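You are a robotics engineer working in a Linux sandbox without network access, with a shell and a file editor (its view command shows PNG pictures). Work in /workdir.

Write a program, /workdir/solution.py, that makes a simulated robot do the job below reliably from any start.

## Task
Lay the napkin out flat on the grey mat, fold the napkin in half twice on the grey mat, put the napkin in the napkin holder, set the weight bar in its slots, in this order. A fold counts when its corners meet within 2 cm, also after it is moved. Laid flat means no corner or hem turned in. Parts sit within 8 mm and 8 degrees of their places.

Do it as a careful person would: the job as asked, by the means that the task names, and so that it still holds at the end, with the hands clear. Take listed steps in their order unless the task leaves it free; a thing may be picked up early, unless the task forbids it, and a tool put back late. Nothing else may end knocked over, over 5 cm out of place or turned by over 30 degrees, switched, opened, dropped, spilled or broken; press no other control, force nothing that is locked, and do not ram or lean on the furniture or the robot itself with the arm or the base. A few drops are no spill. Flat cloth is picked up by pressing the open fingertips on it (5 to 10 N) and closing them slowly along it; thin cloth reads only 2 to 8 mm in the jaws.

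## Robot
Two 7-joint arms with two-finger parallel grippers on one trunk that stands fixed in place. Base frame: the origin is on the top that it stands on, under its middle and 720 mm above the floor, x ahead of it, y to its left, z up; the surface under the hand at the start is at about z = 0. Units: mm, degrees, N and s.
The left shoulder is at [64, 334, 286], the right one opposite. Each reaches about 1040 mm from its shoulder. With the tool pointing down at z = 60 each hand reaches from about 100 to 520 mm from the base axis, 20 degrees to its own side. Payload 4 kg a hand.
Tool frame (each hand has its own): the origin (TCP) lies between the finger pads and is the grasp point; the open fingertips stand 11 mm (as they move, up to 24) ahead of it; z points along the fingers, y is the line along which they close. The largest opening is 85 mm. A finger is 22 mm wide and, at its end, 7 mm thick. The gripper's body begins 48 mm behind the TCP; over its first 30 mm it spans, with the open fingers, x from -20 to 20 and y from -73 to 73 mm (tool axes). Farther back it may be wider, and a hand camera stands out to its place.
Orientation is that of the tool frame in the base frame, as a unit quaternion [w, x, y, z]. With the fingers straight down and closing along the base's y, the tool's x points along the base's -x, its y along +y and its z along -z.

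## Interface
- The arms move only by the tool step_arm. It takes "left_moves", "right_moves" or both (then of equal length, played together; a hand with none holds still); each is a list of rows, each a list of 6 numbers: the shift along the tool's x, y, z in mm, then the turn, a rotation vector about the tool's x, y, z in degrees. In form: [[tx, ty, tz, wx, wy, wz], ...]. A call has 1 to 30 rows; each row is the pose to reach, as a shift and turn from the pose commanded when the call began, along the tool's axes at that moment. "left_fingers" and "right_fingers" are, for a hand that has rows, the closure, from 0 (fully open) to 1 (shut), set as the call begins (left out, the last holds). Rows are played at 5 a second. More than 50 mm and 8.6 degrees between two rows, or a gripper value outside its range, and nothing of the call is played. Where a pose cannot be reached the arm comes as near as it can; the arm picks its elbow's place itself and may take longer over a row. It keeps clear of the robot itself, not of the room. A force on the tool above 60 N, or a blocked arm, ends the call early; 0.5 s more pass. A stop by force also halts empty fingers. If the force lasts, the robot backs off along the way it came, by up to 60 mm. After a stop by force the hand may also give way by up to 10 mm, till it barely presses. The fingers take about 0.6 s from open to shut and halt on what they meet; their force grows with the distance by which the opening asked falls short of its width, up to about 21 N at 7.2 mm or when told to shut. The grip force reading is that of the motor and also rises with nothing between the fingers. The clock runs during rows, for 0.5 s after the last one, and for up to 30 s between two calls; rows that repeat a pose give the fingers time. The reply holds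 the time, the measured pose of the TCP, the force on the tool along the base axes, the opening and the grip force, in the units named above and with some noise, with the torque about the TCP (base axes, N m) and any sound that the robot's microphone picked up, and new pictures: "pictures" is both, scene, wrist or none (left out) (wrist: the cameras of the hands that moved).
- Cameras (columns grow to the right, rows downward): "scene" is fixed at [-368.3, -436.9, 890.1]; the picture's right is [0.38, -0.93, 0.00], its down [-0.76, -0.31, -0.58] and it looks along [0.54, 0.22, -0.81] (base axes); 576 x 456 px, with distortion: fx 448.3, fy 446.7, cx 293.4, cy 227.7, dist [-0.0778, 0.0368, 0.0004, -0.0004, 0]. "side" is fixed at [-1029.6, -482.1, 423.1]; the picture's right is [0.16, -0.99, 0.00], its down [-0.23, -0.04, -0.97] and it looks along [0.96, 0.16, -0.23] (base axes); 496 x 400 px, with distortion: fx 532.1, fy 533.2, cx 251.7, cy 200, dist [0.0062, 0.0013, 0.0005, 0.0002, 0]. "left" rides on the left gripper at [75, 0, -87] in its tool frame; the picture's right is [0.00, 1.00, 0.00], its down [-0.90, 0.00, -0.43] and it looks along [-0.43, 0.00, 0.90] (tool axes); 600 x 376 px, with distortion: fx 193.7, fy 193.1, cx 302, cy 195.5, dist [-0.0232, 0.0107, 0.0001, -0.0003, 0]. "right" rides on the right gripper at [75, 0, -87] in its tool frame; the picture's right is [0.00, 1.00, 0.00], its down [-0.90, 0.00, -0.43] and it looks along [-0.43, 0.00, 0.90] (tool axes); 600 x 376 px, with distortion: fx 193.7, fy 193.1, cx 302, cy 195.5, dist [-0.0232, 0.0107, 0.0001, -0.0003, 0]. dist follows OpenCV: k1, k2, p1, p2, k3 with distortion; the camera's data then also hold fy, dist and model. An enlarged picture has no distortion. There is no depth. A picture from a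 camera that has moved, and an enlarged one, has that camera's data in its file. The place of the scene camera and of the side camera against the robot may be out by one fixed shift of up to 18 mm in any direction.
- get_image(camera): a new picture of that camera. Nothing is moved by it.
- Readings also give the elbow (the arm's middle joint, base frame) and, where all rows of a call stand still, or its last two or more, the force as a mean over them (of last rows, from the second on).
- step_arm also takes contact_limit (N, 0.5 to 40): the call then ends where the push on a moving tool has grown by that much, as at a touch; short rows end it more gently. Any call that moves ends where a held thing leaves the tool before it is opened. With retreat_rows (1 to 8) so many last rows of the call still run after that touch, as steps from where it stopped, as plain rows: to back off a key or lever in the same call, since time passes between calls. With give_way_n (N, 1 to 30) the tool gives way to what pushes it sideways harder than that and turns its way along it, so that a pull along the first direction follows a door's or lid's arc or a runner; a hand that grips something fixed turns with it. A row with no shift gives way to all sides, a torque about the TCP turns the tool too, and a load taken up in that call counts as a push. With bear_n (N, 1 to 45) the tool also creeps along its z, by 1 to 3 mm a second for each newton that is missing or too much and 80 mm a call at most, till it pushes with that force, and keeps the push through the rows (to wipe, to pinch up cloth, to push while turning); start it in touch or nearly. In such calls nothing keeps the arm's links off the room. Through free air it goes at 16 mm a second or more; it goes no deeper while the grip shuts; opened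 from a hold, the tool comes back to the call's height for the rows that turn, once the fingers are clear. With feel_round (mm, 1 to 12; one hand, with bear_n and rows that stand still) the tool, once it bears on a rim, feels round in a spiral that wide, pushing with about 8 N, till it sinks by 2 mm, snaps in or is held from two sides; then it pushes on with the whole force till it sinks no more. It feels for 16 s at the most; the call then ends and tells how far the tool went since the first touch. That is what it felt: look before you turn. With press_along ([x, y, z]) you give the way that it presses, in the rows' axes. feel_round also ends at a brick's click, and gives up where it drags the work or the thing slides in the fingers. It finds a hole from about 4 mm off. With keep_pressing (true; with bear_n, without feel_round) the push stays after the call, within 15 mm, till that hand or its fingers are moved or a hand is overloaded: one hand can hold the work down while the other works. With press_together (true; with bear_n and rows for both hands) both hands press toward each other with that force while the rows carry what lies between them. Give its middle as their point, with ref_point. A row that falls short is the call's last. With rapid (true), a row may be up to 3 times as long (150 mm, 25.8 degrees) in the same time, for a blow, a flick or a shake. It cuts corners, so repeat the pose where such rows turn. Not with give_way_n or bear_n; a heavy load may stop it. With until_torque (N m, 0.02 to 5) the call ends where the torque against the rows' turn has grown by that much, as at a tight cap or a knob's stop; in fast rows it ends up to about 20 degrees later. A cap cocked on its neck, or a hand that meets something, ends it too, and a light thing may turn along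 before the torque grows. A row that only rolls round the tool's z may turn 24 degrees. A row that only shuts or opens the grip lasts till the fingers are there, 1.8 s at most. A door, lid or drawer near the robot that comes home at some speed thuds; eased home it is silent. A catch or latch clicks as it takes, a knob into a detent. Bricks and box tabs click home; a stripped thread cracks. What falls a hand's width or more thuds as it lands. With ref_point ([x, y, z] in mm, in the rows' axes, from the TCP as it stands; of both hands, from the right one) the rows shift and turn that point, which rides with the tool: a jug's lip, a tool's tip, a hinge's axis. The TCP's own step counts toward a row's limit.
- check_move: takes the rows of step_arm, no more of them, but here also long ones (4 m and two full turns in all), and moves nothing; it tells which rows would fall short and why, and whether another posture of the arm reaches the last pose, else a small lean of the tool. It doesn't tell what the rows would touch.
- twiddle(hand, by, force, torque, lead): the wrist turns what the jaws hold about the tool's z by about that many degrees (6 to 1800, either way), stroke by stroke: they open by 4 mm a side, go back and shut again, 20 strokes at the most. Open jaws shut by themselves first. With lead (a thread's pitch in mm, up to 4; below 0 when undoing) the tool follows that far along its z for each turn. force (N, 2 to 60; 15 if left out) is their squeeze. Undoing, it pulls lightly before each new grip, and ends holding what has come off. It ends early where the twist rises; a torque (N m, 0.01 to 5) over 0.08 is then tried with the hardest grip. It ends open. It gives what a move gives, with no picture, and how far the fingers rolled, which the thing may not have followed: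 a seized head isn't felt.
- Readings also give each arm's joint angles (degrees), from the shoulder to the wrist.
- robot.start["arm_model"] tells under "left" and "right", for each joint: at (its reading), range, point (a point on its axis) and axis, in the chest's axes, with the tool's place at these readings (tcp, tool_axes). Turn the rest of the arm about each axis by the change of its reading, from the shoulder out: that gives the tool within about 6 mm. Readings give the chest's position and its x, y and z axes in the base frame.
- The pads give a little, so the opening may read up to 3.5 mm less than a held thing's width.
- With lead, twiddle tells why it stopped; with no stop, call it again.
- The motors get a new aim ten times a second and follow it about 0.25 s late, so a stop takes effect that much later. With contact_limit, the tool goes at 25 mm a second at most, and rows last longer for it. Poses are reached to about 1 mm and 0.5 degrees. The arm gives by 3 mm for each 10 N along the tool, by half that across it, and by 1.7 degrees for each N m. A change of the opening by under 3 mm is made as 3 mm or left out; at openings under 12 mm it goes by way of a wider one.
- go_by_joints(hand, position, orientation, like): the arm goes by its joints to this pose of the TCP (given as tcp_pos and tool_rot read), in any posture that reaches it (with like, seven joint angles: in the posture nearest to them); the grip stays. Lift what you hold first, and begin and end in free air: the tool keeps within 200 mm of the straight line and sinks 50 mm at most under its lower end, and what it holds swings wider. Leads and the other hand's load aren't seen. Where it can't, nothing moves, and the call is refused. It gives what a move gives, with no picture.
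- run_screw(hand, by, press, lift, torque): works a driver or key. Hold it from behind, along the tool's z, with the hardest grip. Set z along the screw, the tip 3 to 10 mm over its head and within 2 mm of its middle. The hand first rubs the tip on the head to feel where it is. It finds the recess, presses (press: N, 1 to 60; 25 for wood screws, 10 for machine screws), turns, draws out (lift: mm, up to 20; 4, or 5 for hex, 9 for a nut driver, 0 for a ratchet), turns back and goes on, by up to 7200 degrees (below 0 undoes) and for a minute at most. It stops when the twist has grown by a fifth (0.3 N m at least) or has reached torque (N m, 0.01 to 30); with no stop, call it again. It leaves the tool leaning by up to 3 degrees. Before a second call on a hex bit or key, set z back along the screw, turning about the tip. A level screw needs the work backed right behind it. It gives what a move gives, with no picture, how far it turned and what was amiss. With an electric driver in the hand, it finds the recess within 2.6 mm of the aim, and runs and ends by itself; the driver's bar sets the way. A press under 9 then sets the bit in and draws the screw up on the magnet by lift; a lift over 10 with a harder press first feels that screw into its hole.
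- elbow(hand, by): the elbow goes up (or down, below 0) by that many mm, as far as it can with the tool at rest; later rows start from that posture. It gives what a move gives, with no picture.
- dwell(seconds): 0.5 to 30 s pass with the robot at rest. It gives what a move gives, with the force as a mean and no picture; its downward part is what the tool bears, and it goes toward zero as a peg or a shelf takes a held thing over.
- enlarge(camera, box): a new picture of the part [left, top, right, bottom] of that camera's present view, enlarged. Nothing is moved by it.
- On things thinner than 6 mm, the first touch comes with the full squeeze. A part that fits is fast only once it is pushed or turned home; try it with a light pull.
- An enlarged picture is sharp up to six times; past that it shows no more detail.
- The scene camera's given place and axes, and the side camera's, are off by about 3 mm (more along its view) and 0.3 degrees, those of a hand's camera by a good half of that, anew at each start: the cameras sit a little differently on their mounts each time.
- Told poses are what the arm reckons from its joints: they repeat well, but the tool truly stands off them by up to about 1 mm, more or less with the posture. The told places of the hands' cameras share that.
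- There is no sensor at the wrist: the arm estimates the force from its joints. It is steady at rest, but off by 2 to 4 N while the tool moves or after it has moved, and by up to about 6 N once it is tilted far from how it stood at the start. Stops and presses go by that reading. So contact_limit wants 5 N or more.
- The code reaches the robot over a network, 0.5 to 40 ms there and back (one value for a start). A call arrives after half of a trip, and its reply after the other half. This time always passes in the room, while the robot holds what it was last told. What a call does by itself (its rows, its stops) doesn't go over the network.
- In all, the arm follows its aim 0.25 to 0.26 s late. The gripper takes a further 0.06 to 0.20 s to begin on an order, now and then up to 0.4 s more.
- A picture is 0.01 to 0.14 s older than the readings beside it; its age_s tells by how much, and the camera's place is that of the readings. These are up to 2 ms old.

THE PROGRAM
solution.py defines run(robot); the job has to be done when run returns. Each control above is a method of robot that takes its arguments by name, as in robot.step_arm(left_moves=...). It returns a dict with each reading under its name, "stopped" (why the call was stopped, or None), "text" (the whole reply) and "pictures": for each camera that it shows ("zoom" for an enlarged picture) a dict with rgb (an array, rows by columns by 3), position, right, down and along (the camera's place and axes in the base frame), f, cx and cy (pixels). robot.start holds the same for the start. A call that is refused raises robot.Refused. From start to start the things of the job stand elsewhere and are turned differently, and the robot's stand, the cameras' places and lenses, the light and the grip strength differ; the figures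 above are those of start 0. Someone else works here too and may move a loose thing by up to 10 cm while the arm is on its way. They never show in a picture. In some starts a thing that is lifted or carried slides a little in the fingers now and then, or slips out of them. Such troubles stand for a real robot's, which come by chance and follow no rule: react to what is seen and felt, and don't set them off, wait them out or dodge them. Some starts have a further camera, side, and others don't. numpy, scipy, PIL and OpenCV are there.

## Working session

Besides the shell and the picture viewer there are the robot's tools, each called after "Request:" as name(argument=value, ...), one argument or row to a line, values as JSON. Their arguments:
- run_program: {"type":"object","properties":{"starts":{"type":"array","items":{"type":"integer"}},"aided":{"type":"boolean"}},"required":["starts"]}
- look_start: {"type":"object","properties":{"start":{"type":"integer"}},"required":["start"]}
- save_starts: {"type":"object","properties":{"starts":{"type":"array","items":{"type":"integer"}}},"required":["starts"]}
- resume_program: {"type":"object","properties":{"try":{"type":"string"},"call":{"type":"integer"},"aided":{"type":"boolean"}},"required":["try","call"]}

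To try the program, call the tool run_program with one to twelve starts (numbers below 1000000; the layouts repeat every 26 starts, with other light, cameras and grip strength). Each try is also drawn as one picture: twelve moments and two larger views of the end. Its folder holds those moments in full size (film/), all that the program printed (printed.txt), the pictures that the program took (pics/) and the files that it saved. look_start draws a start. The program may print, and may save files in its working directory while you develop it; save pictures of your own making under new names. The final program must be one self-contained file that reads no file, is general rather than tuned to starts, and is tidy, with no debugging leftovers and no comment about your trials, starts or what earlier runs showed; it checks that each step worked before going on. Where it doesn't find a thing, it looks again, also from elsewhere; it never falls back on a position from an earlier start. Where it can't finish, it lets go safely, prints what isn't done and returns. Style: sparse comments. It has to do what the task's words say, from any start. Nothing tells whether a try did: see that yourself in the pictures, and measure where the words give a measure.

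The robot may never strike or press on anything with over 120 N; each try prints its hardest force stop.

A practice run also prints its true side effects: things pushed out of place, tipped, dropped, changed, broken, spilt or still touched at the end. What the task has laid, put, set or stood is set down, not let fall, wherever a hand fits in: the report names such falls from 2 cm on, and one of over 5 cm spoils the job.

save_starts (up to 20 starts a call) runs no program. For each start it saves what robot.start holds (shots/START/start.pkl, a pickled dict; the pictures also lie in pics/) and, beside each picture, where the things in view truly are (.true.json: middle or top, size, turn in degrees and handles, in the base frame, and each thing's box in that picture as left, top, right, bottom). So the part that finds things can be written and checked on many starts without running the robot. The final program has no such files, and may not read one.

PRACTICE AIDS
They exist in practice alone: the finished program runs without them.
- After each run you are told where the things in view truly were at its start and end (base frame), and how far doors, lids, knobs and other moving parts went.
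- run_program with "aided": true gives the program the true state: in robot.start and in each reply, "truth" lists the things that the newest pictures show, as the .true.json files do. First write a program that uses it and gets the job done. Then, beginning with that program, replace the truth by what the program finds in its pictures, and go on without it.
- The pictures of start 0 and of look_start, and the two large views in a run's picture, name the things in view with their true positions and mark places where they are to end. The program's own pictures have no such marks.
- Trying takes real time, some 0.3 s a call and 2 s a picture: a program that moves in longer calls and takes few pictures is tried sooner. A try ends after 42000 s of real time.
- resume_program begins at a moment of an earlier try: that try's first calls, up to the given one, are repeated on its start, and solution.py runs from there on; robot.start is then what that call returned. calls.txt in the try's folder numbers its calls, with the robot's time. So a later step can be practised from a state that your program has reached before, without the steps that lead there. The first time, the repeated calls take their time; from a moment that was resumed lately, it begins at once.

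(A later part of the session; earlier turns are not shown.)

```bash
cd /workdir && cat src/c_hands.py src/d_job.py; cat w/dev.py; cat w/e9.py
```

```text
class Hands(Arms):
    """What the fingers can do with cloth. Goals map a hand to (place on the table, rotation matrix)."""

    def hover(self, goals, opening=None, height=HOVER, **options):
        self.move({hand: [(at(p, height), R)] for hand, (p, R) in goals.items()}, opening=opening, pictures='wrist', **options)

    def rise(self, hands, height=HOVER, **options):
        self.move({hand: [(at(self.tip(hand), height), self.pose(hand)[1])] for hand in hands}, **options)

    def press(self, goals, opening, force=8.0, level=0.0):
        """Sets the fingertips down; gives the height at which each hand found the cloth."""
        lowest = {hand: touch_height(R, each(opening, hand)) for hand, (_, R) in goals.items()}
        self.move({hand: [(at(p, level + z + lowest[hand]), R) for z in (25, 1.5)] for hand, (p, R) in goals.items()}, pace=25)
        for _ in range(5):
            self.stay(goals, 2, bear_n=force)
            if all(-self.force(hand) @ self.pose(hand)[1][:, 2] > force - 2.5 for hand in goals):
                break
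        return {hand: self.tip(hand)[2] - lowest[hand] for hand in goals}

    def glide(self, goals, opening, floors, **options):
        self.move({hand: [(at(p, floors[hand] + touch_height(R, each(opening, hand))), R)] for hand, (p, R) in goals.items()},
                  opening=opening, **options)

    def drag(self, starts, ends, pace=20):
        """Presses shut fingers on the cloth and slides it."""
        self.hover(starts, 0)
        self.glide(ends, 0, self.press(starts, 0), pace=pace)
        self.shift({hand: -70 * self.pose(hand)[1][:, 2] for hand in ends})

    def pinch(self, goals, opening):
        """Gathers a ridge of cloth in each hand."""
        self.press(goals, opening)
        self.stay(goals, 1, bear_n=8.0, opening=0)
        self.settle(goals)

    def gather(self, hand, post, out, R, opening):
        """Pinches with one finger standing still at the post, so that the cloth behind it is not dragged."""
        self.move({hand: [(at(post + opening / 2 * out, 30), R)]}, opening=opening)
        self.press({hand: (post + opening / 2 * out, R)}, opening)
        for opening in np.linspace(opening, 0, 5)[1:]:
            self.move({hand: [(at(post + opening / 2 * out, self.tip(hand)[2]), R)]}, opening=opening, bear_n=8.0)
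        self.settle([hand])

    def settle(self, hands):
        """A ridge that wedges the fingers settles when they let go and shut again."""
        for opening in (24, 32, 40):
            wedged = [hand for hand in hands if self.width(hand) > 5.5]
            if wedged:
                self.stay(wedged, 1, opening=opening)
                self.stay(wedged, 1, opening=0)
        self.check_grip(hands)

    def holds(self, hand):
        return self.shut[hand] and self.width(hand) > 0.6

    def check_grip(self, hands):
        if not all(self.holds(hand) for hand in hands):
            raise Failed('the fingers are empty')

    def carry(self, routes, **options):
        if not self.move(routes, **options):
            self.stay(routes)
            self.check_grip(routes)
            self.move({hand: route[-1:] for hand, route in routes.items()}, **options)
        self.check_grip(routes)

    def one_finger(self, posts, way, yaws, openings, gap, level=0.0):
        """One finger of each hand stands at its post, pressing, while the other moves just above the table."""
        def goals(opening):
            lean = {hand: min(np.degrees(np.arcsin(gap / (each(opening, hand) + 7))), 10) for hand in posts}
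            return {hand: (p + each(opening, hand) / 2 * way, tool(yaws[hand], heading(way), lean[hand]))
                    for hand, p in posts.items()}
        self.move({hand: [(at(p, 45), R)] for hand, (p, R) in goals(openings[0]).items()}, opening=openings[0])
        floors = self.press(goals(openings[0]), openings[0], 7.0, level)
        for opening in openings[1:]:
            self.glide(goals(opening), opening, floors)

    def plan(self, hand, middle, level=1.5, reach=110):
        """The surroundings of a point in the hand's newest picture."""
        return Plan(self.now['pictures'][hand], middle - reach, middle + reach, level, 0.75, fingers=True)

    def corner(self, hand, guess, outward, level=1.5):
        plan = self.plan(hand, guess, level)
        found = plan.corner(plan.cloth(), guess, unit(outward))
        if found is None:
            raise Failed('a corner of the napkin is not where it was expected')
        return found


class Edge:
    """The side of the napkin that the hands work on: its outward direction, and each hand's end and yaw."""

    def __init__(self, out, left, yaws):
        self.out, self.sides, self.yaws = out, {'left': left, 'right': -left}, yaws

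    def place(self, hand, corner, ahead, inset=INSET):
        return corner + ahead * self.out - inset * self.sides[hand]

    def goals(self, corners, ahead, inset=INSET, lean=0.0):
        return {hand: (self.place(hand, p, each(ahead, hand), each(inset, hand)), tool(self.yaws[hand], heading(-self.out), each(lean, hand)))
                for hand, p in corners.items()}

    def route(self, corners, *stations):
        """Poses beside the corners; a station is (how far ahead, height, lean of the tips against that way)."""
        return {hand: [(at(self.place(hand, p, each(ahead, hand)), each(z, hand)), tool(self.yaws[hand], heading(-self.out), each(lean, hand)))
                       for ahead, z, lean in stations] for hand, p in corners.items()}


class Job:
    def __init__(self, robot):
        self.robot = robot
        self.hands = Hands(robot)
        self.cloth = self.plan = self.mat = self.holder = self.stripe = None
        self.folds = 0
        self.stowed = self.done = False

    # Looking

    def look(self, place, R=slanted(), **options):
        self.hands.move({'right': [camera_pose(place, R)]}, pictures='wrist', **options)
        return self.hands.now['pictures']['right']

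    def survey(self):
        """Takes both hands out of the way and looks down on the napkin."""
        hands = self.hands
        hands.move({hand: [(at(hands.tip(hand), max(hands.tip(hand)[2], 130)), hands.pose(hand)[1])] for hand in HANDS}, opening=OPENING)
        if np.linalg.norm(hands.tip('left') - hands.tip('right')) < 260:
            hands.shift({'right': (50, -200, 60)})
        hands.swing('right', ((420, -520, 250), tool(90)), [-28, 20, 0, 90, 0, 70, -70])
        hands.swing('left', camera_pose((380, -60, 520), tool(90, 270, 12)), [40, 15, 0, 70, 0, 90, 50])
        picture = self.robot.enlarge(camera='left', box=[110, 0, 490, 238])['pictures']['zoom']
        if self.mat is None:
            self.mat = locate(picture, solid, MAT, 0, (60, -330), (320, -30), range(-6, 7, 2))[1]
        self.plan = Plan(picture, (-40, -440), (720, 240), 2.0)
        self.cloth = Cloth(self.plan, largest(self.plan.cloth()))
        return self.cloth

    def find_holder(self):
        low, high = (-20, -760), (330, -420)
        for place in ((170, -570, 400), (120, -640, 450), (240, -520, 450)):
            score, centre, yaw = locate(self.look(place, opening=0), solid, HOLDER, RIM, low, high, range(-20, 21, 2))
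            if score > 0.3:
                self.holder = locate(self.look(at(centre, 300)), solid, HOLDER, RIM, centre - 12, centre + 12, [yaw])[1:]
                return
        raise Failed('the napkin holder was not found')

    # Laying flat

    def draw_out(self):
        """Drags the far side away from the robot, which brings the near hem within reach and straightens it."""
        cloth, ends = self.cloth, {}
        for hand, side in zip(HANDS, (1, -1)):
            end = cloth.outline[np.argmax(cloth.outline @ (0.6 * cloth.far + 0.8 * side * left_of(cloth.far)))]
            ends[hand] = cloth.inside(end, 20)
        half = min(np.linalg.norm(ends['left'] - ends['right']) + 40, SIDE - 50) / 2
        self.hands.drag({hand: (p, reachable(hand, p, 0, free=True)) for hand, p in ends.items()},
                        {hand: ((620, -30 + side * half), tool(0)) for hand, side in zip(HANDS, (1, -1))})

    def plough(self, edge, goals, openings):
        """Takes two corners: one finger pins the cloth while the other pushes the hem up into a ridge."""
        hands = self.hands
        hands.pinch(goals, openings)
        span = np.linalg.norm(hands.tip('left') - hands.tip('right'))
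        hands.carry({hand: [(hands.tip(hand) + at(-10 * edge.out, 40), tool(edge.yaws[hand]))] for hand in HANDS}, pace=20)
        return span

    def take_corners(self, edge, guesses):
        hands, goals, ahead = self.hands, {}, 3 - BITE / 2
        hands.hover(edge.goals(guesses, ahead), BITE + 6)
        for hand, guess in guesses.items():
            corner, *hems = hands.corner(hand, guess, edge.out + edge.sides[hand])
            across, along = sorted(hems, key=lambda hem: abs(hem @ edge.out))
            turn = np.clip(heading((-across @ edge.sides[hand], across @ edge.out)), -15, 15)
            turn *= np.sign(left_of(edge.out) @ edge.sides[hand])
            out = direction(heading(edge.out) + turn)
            goals[hand] = (corner + ahead * out + INSET * direction(heading(-edge.sides[hand]) + turn),
                           tool(edge.yaws[hand] + turn, heading(-out), 2))
        return self.plough(edge, goals, BITE + 6) + 2 * INSET

    def outer_corner(self, hand, edge, guess, level=1.5):
        """The corner of all layers together, from the hems beside it."""
        plan = self.hands.plan(hand, guess, level)
        mask = plan.cloth()
        end = plan.edge(mask, edge.place(hand, guess, 0, 14), edge.out, 4)
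        return plan.edge(mask, end - 18 * edge.out, edge.sides[hand]) + 18 * edge.out

    def pinch_fold(self, hand, guess, inward, yaw, level):
        """Takes a fold from above, one finger outside it."""
        hands, bite, opening = self.hands, 22, 31
        plan = hands.plan(hand, guess, level)
        grip = plan.edge(plan.cloth(), guess + 15 * inward, -inward) + (bite - opening / 2) * inward
        hands.move({hand: [(at(grip, 35), tool(yaw))]}, opening=opening)
        hands.pinch({hand: (grip, tool(yaw, heading(inward), 3))}, opening)
        return grip

    def take_open_corner(self, edge):
        """The left hand raises the fold, so that the right can get a finger under both layers and run along their hem."""
        hands, onward, far = self.hands, -edge.out, edge.sides['right']
        _, crease, corner, _ = self.cloth.square
        yaw = heading(onward)
        R = tool(yaw + 90, yaw, 55)

        def ramp(p, z, opening):
            return at(p, z + 6) + opening / 2 * R[:, 1] * np.sign(R[2, 1]), R
        hands.move({'left': [((330, -100, 120), tool(90))], 'right': [((420, -400, 150), tool(135))]}, opening=70)
        hands.move({'left': [(at(crease + 70 * onward + 6 * far, HOVER), tool(yaw))],
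                    'right': [ramp(crease + 75 * far - 70 * onward, 30, 64)]}, pictures='wrist', opening=64)
        grip = self.pinch_fold('left', crease + 50 * onward, far, yaw, 5.0)
        self.note('pinched')
        start = grip + 30 * far + ((crease - grip) @ onward + DEPTH) * onward
        hands.carry({'left': [(at(grip, 30), tool(yaw)), (at(grip + 3 * far, 50), tool(yaw, yaw + 180, 18))]}, pace=15)
        hands.move({'right': [ramp(start - 52 * onward, 3, 64)]}, pace=25)
        self.note('raised')
        hands.move({'right': [ramp(start - 7 * onward, 3, 64)]}, pace=15)
        hands.move({'right': [ramp(start + 30 * far, 2, 44)], 'left': [(at(grip, 28), tool(yaw, yaw + 180, 10))]},
                   opening={'left': 0, 'right': 44}, pace=15)
        hands.move({'right': [ramp(start + 36 * far, 3, 24)]}, opening=24)
        hands.move({'right': [ramp(start + 36 * far, 3, 14)]}, opening=14, pictures='wrist')
        end = edge.place('right', self.outer_corner('right', edge, corner, 3.0), -DEPTH, self.inset - 3)
        self.note('narrow')
        hands.move({'right': [ramp(end, 2, 14)], 'left': [(at(grip, 14), tool(yaw))]}, pace=12)
        hands.move({'right': [ramp(end, 3, 0)]}, opening=0)
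        hands.carry({'left': [(at(grip - 4 * far, 8), tool(yaw))]})
        hands.stay(['left'], 1, opening=40)
        hands.move({'left': [(at(grip, 90), tool(yaw)), ((450, 50, 200), tool(70)), ((520, 290, 250), tool(70))]})
        self.note('held')
        hands.check_grip(['right'])

    def note(self, tag):
        pass

    def shake_out(self):
        """Hangs the napkin by its near corners and lays it down toward the robot."""
        hands, cloth = self.hands, self.cloth
        far = unit(left_of(cloth.square[1] - cloth.square[0]))
        self.take_corners(Edge(-far, left_of(far), dict.fromkeys(HANDS, heading(far) + 90)), dict(zip(HANDS, cloth.square[:2])))
        edge = Edge(direction(0), direction(90), dict.fromkeys(HANDS, 90))
        start = (hands.tip('left') + hands.tip('right'))[:2] / 2
        hem = {hand: np.array([150, -90]) + side * (SIDE / 2 + 1) for hand, side in edge.sides.items()}
        hands.carry(edge.route(hem, (start[0] - 70, 170, 0), (375, 400, 0)), pace=35)
        hands.carry(edge.route(hem, (365, 325, 0), (215, 135, 15), (90, 50, 27), (32, 39, 27)), pace=30)
        hands.stay(HANDS, 1, opening=50)
        hands.shift({hand: (30, 0, 60) for hand in HANDS})

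    def slide_home(self):
        """Draws the open napkin onto the mat, as near to the robot's feet as it fits."""
        cloth = self.cloth
        far, near_right = direction(-3), np.array([36.0, -277.0])
        targets = {'left': near_right + SIDE * left_of(far), 'right': near_right}
        tools = {'left': tool(0, 180, 25), 'right': tool(0, 222, 34)}
        starts, ends = {}, {}
        for hand, corner, side in (('left', 0, -1), ('right', 1, 1)):
            starts[hand] = cloth.square[corner] + 32 * cloth.far + 32 * side * left_of(cloth.far), tools[hand]
            ends[hand] = targets[hand] + 32 * far + 32 * side * left_of(far), tools[hand]
        self.hands.drag(starts, ends, pace=15)

    # Folding

    def tuck(self, edge, posts, shorts, level=0.0):
        """Slides the top layer up to a finger that stands just outside the hem below it."""
        hands = self.hands
        openings = [{hand: 4 + share * (shorts[hand] - 1) for hand in posts} for share in (1, 0.5, 0)]
        hands.one_finger(posts, -edge.out, edge.yaws, openings, 2.5, level)
        hands.rise(posts, 7 + level)
        hands.rise(posts, 45, opening=16)

    def skew(self):
        """Stretches one diagonal, so that the first fold falls with its upper layer a little to the left."""
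        hands, corners = self.hands, self.cloth.square
        excess = np.linalg.norm(corners[0] - corners[2]) - np.linalg.norm(corners[1] - corners[3])
        way = unit(corners[3] - corners[1])
        post, start = corners[1] + 22 * way, corners[3] - 22 * way
        pin = post, reachable('right', post, 0, free=True)
        hands.drag({'left': (start, tool(45)), 'right': pin},
< truncated lines 275-349 >
...ands.pinch({'right': (grip, tool(heading(inward) + 90, heading(inward), 3))}, opening)
        hands.carry({'right': [(at(grip - 10 * inward, 50), R), (at(grip - 70 * inward, 90), R)]}, pace=25)

        def route(*stations):
            places = [centre + x * direction(yaw) + y * left_of(direction(yaw)) for x, y, _, _ in stations]
            return {'right': [(at(p, z), reachable('right', p, yaw + turn)) for p, (_, _, z, turn) in zip(places, stations)]}
        hands.carry(route((260, 180, 90, 180), (280, 70, 90, 165), (270, -20, 90, 130)), pace=35)
        hands.carry(route((200, -34, 90, 95), (110, -26, 90, 86), (30, -10, 80, 87), (-30, -2, 52, 87), (-81, 0, 27, 87)), pace=28)
        hands.stay(['right'], 1, opening=44)
        self.stowed = True
        hands.rise(['right'], 110)

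    def napkin_in_holder(self):
        centre, _ = self.holder
        picture = self.look(at(centre + [55, 0], 330), opening=0)
        self.plan = Plan(picture, centre - 170, centre + 170, 12.0, 1.0)
        return Cloth(self.plan, largest(self.plan.cloth()))

    def tidy(self):
        """Evens the napkin's corners again where carrying has drawn the top layer back."""
        for _ in range(3):
            cloth = self.napkin_in_holder()
            edge = Edge(cloth.far, left_of(cloth.far), {'right': heading(cloth.far) + 90})
            hem = self.plan.edge(self.plan.cloth(), edge.place('right', cloth.square[2], 0, 18), edge.out)
            stripe = self.plan.first_stripe(hem - 5 * edge.sides['right'], -edge.out)
            if stripe is None or self.stripe is None or stripe - self.stripe < 9:
                return
            self.tuck(edge, {'right': hem + 1.5 * edge.out}, {'right': stripe - self.stripe}, 4.0)

    def find_bar(self):
        for place in ((330, -560, 380), (400, -640, 450), (330, -420, 450)):
            score, centre, yaw = locate(self.look(place, opening=0), slender, BAR, 10, (170, -800), (480, -300), range(0, 180, 2))
            if score > 0.08:
                return centre, yaw
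        raise Failed('the weight bar was not found')

    def sight_bar(self, centre, yaw, z, reach):
        picture = self.hands.now['pictures']['right']
        score, centre, yaw = locate(picture, slender, BAR, z, centre - reach, centre + reach, yaw + np.arange(-8, 9, 2))
        if score < 0.08:
            raise Failed('the weight bar is not where it was expected')
        return centre, yaw

    def set_bar(self):
        hands = self.hands

        def grasp(p, along, bottom):
            R = slanted(along - 90)
            return at(p, bottom + 24) + 9 * R[:, 2], R
        centre, along = self.find_bar()
        hands.move({'right': [grasp(centre + 20 * direction(along - 90), along, 65)]}, opening=50, pictures='wrist')
        centre, along = self.sight_bar(centre, along, 10, 40)
        hands.move({'right': [grasp(centre, along, 35), grasp(centre, along, 0)]}, pace=20)
        hands.stay(['right'], 1, opening=0)
        hands.carry({'right': [grasp(centre, along, 20)]}, pace=15, pictures='wrist')
        if not 17 < hands.width('right') < 28:
            raise Failed('the weight bar is not in the fingers')
        seen, turned = self.sight_bar(centre, along, 30, 10)
        slots, yaw = self.holder
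        aim = yaw + 90 + along - turned
        place = slots + Rotation.from_euler('z', aim - along, degrees=True).apply(at(centre - seen, 0))[:2]
        hands.carry({'right': [grasp(centre, along, POSTS + 8), grasp(place, aim, POSTS + 8)]}, pace=25)
        hands.move({'right': [grasp(place, aim, RIM - 4)]}, pace=6, contact_limit=6.0)
        hands.stay(['right'], 1, opening=50)
        hands.move({'right': [grasp(place, aim, 110)]})

    def bar_in_slots(self):
        centre, yaw = self.holder
        for side in (1, -1):
            end = centre + side * 124.7 * direction(yaw + 90)
            score, seen, _ = locate(self.look(at(end, 300), opening=0), solid, BAR_END, RIM + 8, end - 8, end + 8, [yaw + 90])
            if score < 0.15 or abs((seen - end) @ direction(yaw)) > 4:
                return False
        return True

    # The order of things

    def let_go(self):
        """Sets down what is still held and takes the hands up."""
        hands = self.hands
        holding = [hand for hand in HANDS if hands.holds(hand)]
        if holding:
            hands.rise(holding, 30, contact_limit=8.0)
            hands.stay(holding, 1, opening=50)
        hands.move({hand: [(at(hands.tip(hand), max(hands.tip(hand)[2], 110)), hands.pose(hand)[1])] for hand in HANDS})

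    def next_step(self):
        if self.stowed:
            self.tidy()
            self.set_bar()
            self.done = self.bar_in_slots() or True
            return
        cloth = self.survey()
        if self.folds == 2 and cloth.measures(SIDE / 2, SIDE / 2, 25, 0.85):
            self.put_away()
        elif self.folds == 1 and cloth.measures(SIDE, SIDE / 2, 24, 0.88):
            self.second_fold()
        elif self.folds:
            self.done = True
        elif not cloth.measures(SIDE, SIDE, 24, 0.92):
            if cloth.corners[:2, 0].min() < 230:
                self.draw_out()
            else:
                self.shake_out()
        elif cloth.centre[0] > 280:
            self.skew()
            self.survey()
            self.slide_home()
        else:
            self.first_fold()


def run(robot):
    job = Job(robot)
    troubles = 0
    for _ in range(14):
        try:
            job.next_step()
        except (Failed, robot.Refused) as trouble:
            print(trouble)
            troubles += 1
            try:
                job.let_go()
            except (Failed, robot.Refused):
                pass
        if job.done or troubles > 2:
            return


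import sys, time, pickle
T0 = time.time(); LOG = open('log.txt', 'w'); NPIC = [0]
def log(*a): print(*a, file=LOG, flush=True)
def nap(r):
    for t in r.get('truth') or []:
        if t['name'] == 'napkin': return t
def brief(r, tag=''):
    s = '%-16s t%.1f r%.0f ' % (tag, r['time'], time.time() - T0)
    for h in HANDS:
        w, x, y, z = r[h + '_tool_rot']; R = Rotation.from_quat([x, y, z, w]).as_matrix()
        s += '%s%s F%s w%.1f ' % (h[0], np.round(np.array(r[h + '_tcp_pos']) + 24 * R[:, 2]).astype(int).tolist(), np.round(r[h + '_wrist_force']).astype(int).tolist(), r[h + '_grip_width'])
    s = s.replace(', ', ',')
    if ELB: s += 'E%s%s ' % tuple(str(np.round(r[h + '_elbow']).astype(int).tolist()).replace(' ', '') for h in HANDS)
    t = nap(r)
    if t: s += '| %s %s %s' % (str(np.array(t['own_corners']).astype(int).tolist()).replace(' ', ''), t['lies_open'], t['top_z'])
    if r.get('stopped'): s += ' STOP ' + r['stopped'][14:110]
    log(s)
_step = Arms.step
def step(self, rows, opening=None, **o):
    f = sys._getframe(1)
    while f.f_code.co_name in ('move', 'stay', 'shift', 'step', 'glide', 'carry'): f = f.f_back
    try: ok = _step(self, rows, opening, **o)
    finally: brief(self.now, '%s:%d' % (f.f_code.co_name[:11], len(next(iter(rows.values())))))
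    if 'short' in self.now['text'] and not self.now['stopped']: log('    TEXT', [l for l in self.now['text'].split('\n') if 'short' in l][0][:200])
    if opening in (24, 32, 40) and f.f_code.co_name == 'pinch': JAM[0] += 1
    if f.f_code.co_name == 'pinch' and PT: log('    TEXT', self.now['text'].replace('\n', ' | ')[:PT])
    return ok
JAM = [0]; NSTEP = [0]
PT = 0; ELB = False
Arms.step = step
def save(name, rgb):
    NPIC[0] += 1
    cv2.imwrite('s%02d_%s.png' % (NPIC[0], name), np.ascontiguousarray(np.clip(rgb, 0, 255).astype(np.uint8)[..., ::-1]))
def draw(P, c=None, marks=()):
    im = np.clip(P.rgb, 0, 255).astype(np.uint8).copy()
    px = lambda p: tuple(int(round(v)) for v in ((np.array(p[:2]) - P.low) / P.cell)[::-1])
    if c is not None:
        for p in c.outline: im[px(p)[::-1]] = (0, 255, 0)
        for i, p in enumerate(c.corners): cv2.circle(im, px(p), 3 + i, (0, 0, 255), 1)
    for p in marks: cv2.drawMarker(im, px(p), (255, 255, 0), 0, 8)
    return im[::-1, ::-1]
_survey = Job.survey
def survey(self, *a, **k):
    c = _survey(self, *a, **k)
    if c is not None:
        log('   SEEN area %.3f' % (c.area / SIDE ** 2), 'corners', c.corners.round().astype(int).tolist(), 'len', c.lengths.round().tolist(), 'square', c.square.round().astype(int).tolist())
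    verdict(self)
    save('survey', draw(self.plan, c))
    return c
Job.survey = survey
_CAMS = {}
def snap(job, name, cam, P=None, half=None):
    r = job.robot
    if P is None: return save(name, r.get_image(camera=cam)['pictures'][cam]['rgb'])
    if cam in HANDS or cam not in _CAMS:
        try: _CAMS[cam] = r.get_image(camera=cam)['pictures'][cam]
        except Exception: return
    c = _CAMS[cam]
    u, v = project(c, np.array(P, float)); s = half * c['f'] / np.linalg.norm(np.array(P) - c['position'])
    H, W = c['rgb'].shape[:2]; k = H / W
    save(name, r.enlarge(camera=cam, box=[int(max(0, u - s)), int(max(0, v - s * k)), int(min(W, u + s)), int(min(H, v + s * k))])['pictures']['zoom']['rgb'])
_corner = Plan.corner
def corner(self, mask, guess, outward, *a, **k):
    r = _corner(self, mask, guess, outward, *a, **k)
    log('   CORNER', np.round(guess), None if r is None else (r[0].round(1).tolist(), round(heading(r[1])), round(heading(r[2]))))
    im = draw(self, None, [] if r is None else [r[0]]).copy(); e = (mask & ~(cv2.erode(mask.astype(np.uint8), disc(1)) > 0))[::-1, ::-1]; im[e] = (0, 255, 0)
    c = (np.array(im.shape[:2]) - (np.array(guess) - self.low) / self.cell).astype(int); h = int(90 / self.cell)
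    save('corner', im[max(0, c[0] - h):c[0] + h, max(0, c[1] - h):c[1] + h])
    return r
Plan.corner = corner
_locate = locate
def locate(picture, feature, boxes, z, low, high, yaws):
    r = _locate(picture, feature, boxes, z, low, high, yaws)
    name = [k for k in ('MAT', 'HOLDER', 'BAR', 'BAR_END', 'KNOB') if globals()[k] is boxes][0]
    log('   LOCATE %s z%.0f score %.2f %s %.2f' % (name, z, r[0], r[1].round(1), r[2]))
    if name != 'MAT' and PICS_LOCATE:
        s = 40 if name in ('BAR_END', 'KNOB') else 170
        P = Plan(picture, r[1] - s, r[1] + s, z, s / 170)
        u = direction(r[2])
        save(name, draw(P, None, [r[1] + (o + i * a) * u + j * b * left_of(u) for o, a, b in boxes for i in (1, -1) for j in (1, -1)]))
    return r
PICS_LOCATE = False
_nih = Job.napkin_in_holder
def nih(self):
    c = _nih(self); t = nap(self.hands.now)
    log('   TRAY middle', c.middle().round(1), 'turn %.1f' % heading(c.far), 'len', c.lengths.round().tolist(), 'truth', t and t['centre'])
    verdict(self); save('tray', draw(self.plan, c)); return c
Job.napkin_in_holder = nih
def variant():
    n = int(open('/workdir/w/variant.txt').read()); open('/workdir/w/variant.txt', 'w').write(str(n + 1)); log('VARIANT', n); return n
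def tips(job, name, hand='right'):
    save(name, job.robot.enlarge(camera=hand, box=[252, 190, 352, 253])['pictures']['zoom']['rgb'])
_tuck = Job.tuck
def tuck_(self, edge, posts, shorts, level=0.0):
    log('   TUCK', {k: (np.round(posts[k]).tolist(), round(float(shorts[k]), 1)) for k in posts}); return _tuck(self, edge, posts, shorts, level)
Job.tuck = tuck_
_ends = Plan.stripe_ends
def ends_(self, start):
    e = _ends(self, start); log('   ENDS', e.round().astype(int).tolist()); save('ends', draw(self, None, e)); return e
Plan.stripe_ends = ends_
_fs = Plan.first_stripe
def fs_(self, p, way):
    r = _fs(self, p, way); log('   STRIPE from', np.round(p), r and round(r, 1)); return r
Plan.first_stripe = fs_
_edge = Plan.edge
def edge_(self, mask, p, way, half=6.0):
    r = _edge(self, mask, p, way, half); log('   EDGE', np.round(p), round(heading(way)), r.round(1)); return r
Plan.edge = edge_
def C(h): return np.array(nap(h.now)['own_corners'])[:, :2].astype(float)

def verdict(job):
    t = nap(job.hands.now)
    if not t: return
    c = np.array(t['own_corners'], float); d = lambda i, j: np.linalg.norm(c[i] - c[j])
    log('   TRUE folds', job.folds, 'open', t['lies_open'], 'top', t['top_z'], 'mid', t['centre'], 'd03 %.0f d12 %.0f' % (d(0, 3), d(1, 2)), 'spread %.1f' % max(d(i, j) for i, j in combinations(range(4), 2)), str(c.astype(int).tolist()).replace(' ', ''))
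_lg = Job.let_go
def lg_(self):
    log('   LETGO', sys.exc_info()[1]); snap(self, 'letgo', 'scene'); return _lg(self)
Job.let_go = lg_
def shear(h):
    c = C(h); d = lambda i, j: np.linalg.norm(c[i] - c[j])
    log('   SHEAR %.1f' % ((d(0, 2) - d(1, 3)) / 2 ** .5), 'sides', [round(d(i, (i + 1) % 4)) for i in range(4)])

def zoom(job, hand, P, half):
    c = job.hands.now['pictures'][hand]
    uv = project(c, [at(np.array(P[:2]) + [i * half, j * half], 2) for i in (1, -1) for j in (1, -1)])
    lo, hi = np.clip(uv.min(0), 0, [600, 376]).astype(int), np.clip(uv.max(0), 0, [600, 376]).astype(int)
    return job.robot.enlarge(camera=hand, box=[*map(int, lo), *map(int, hi)])['pictures']['zoom']
def check_hems(self, edge, corners):
    self.hands.hover(edge.goals(corners, -15, {'left': 5, 'right': 50}), OPENING, 110)
    for h in HANDS:
        p = corners[h] - 15 * edge.out - 35 * edge.sides[h]
        save(h, draw(Plan(zoom(self, h, p, 60), p - 55, p + 55, 2.5, 0.35)))
    log('   HEMS', {h: corners[h].round(1).tolist() for h in HANDS}, C(self.hands).tolist())
Job.check_hems = check_hems
_skew = Job.skew
def skew_(self):
    shear(self.hands); _skew(self); shear(self.hands)
Job.skew = skew_
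def rel(h, tag=''):
    t = nap(h.now); c = np.array(t['own_corners'], float)
    log('   REL', tag, c[0].astype(int).tolist(), str((c[1:] - c[0]).astype(int).tolist()).replace(' ', ''), 'top', t['top_z'], 'spread %.1f' % max(np.linalg.norm(c[i] - c[j]) for i, j in combinations(range(4), 2)), 'mid', t['centre'])

_swing = Arms.swing
def swing_(self, hand, pose, like):
    try: _swing(self, hand, pose, like)
    finally: log('swing', hand, self.now[hand + '_joint angles'], self.now['time'])
Arms.swing = swing_
_srv = Job.survey
def verdict(job, _v=verdict):
    if not nap(job.hands.now) and job.robot.start.get('truth'): job.hands.stay(['left'], pictures='wrist')
    _v(job)

def note(self, tag):
    h = self.hands; h.stay(HANDS, pictures='wrist'); t = nap(h.now)
    if t:
        c = np.array(t['own_corners'], float); f = lambda v: str(np.round(v).astype(int).tolist()).replace(' ', '')
        log('  S %-8s' % tag, 'c1-tip', f(c[1] - h.tip('right')), 'c2-c1', f(c[2] - c[1]), 'c1-c0', f(c[1] - c[0]), 'c3-c0', f(c[3] - c[0]), 'c1-left', f(c[1] - h.tip('left')), 'w', h.width('left'), h.width('right'))
    save('tips', self.robot.enlarge(camera='right', box=[152, 120, 452, 308])['pictures']['zoom']['rgb'] if tag not in ('over', 'placed') else h.now['pictures']['right']['rgb'][40:340, 60:540])
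Job.note = note
def run(robot):
    job = Job(robot); job.folds = 1; job.inset, job.loop = 70, 6
    job.survey()
    try: job.second_fold()
    except Failed as e: log('  S FAILED', e); return
    job.survey()
    job.put_away()
    job.napkin_in_holder()
```

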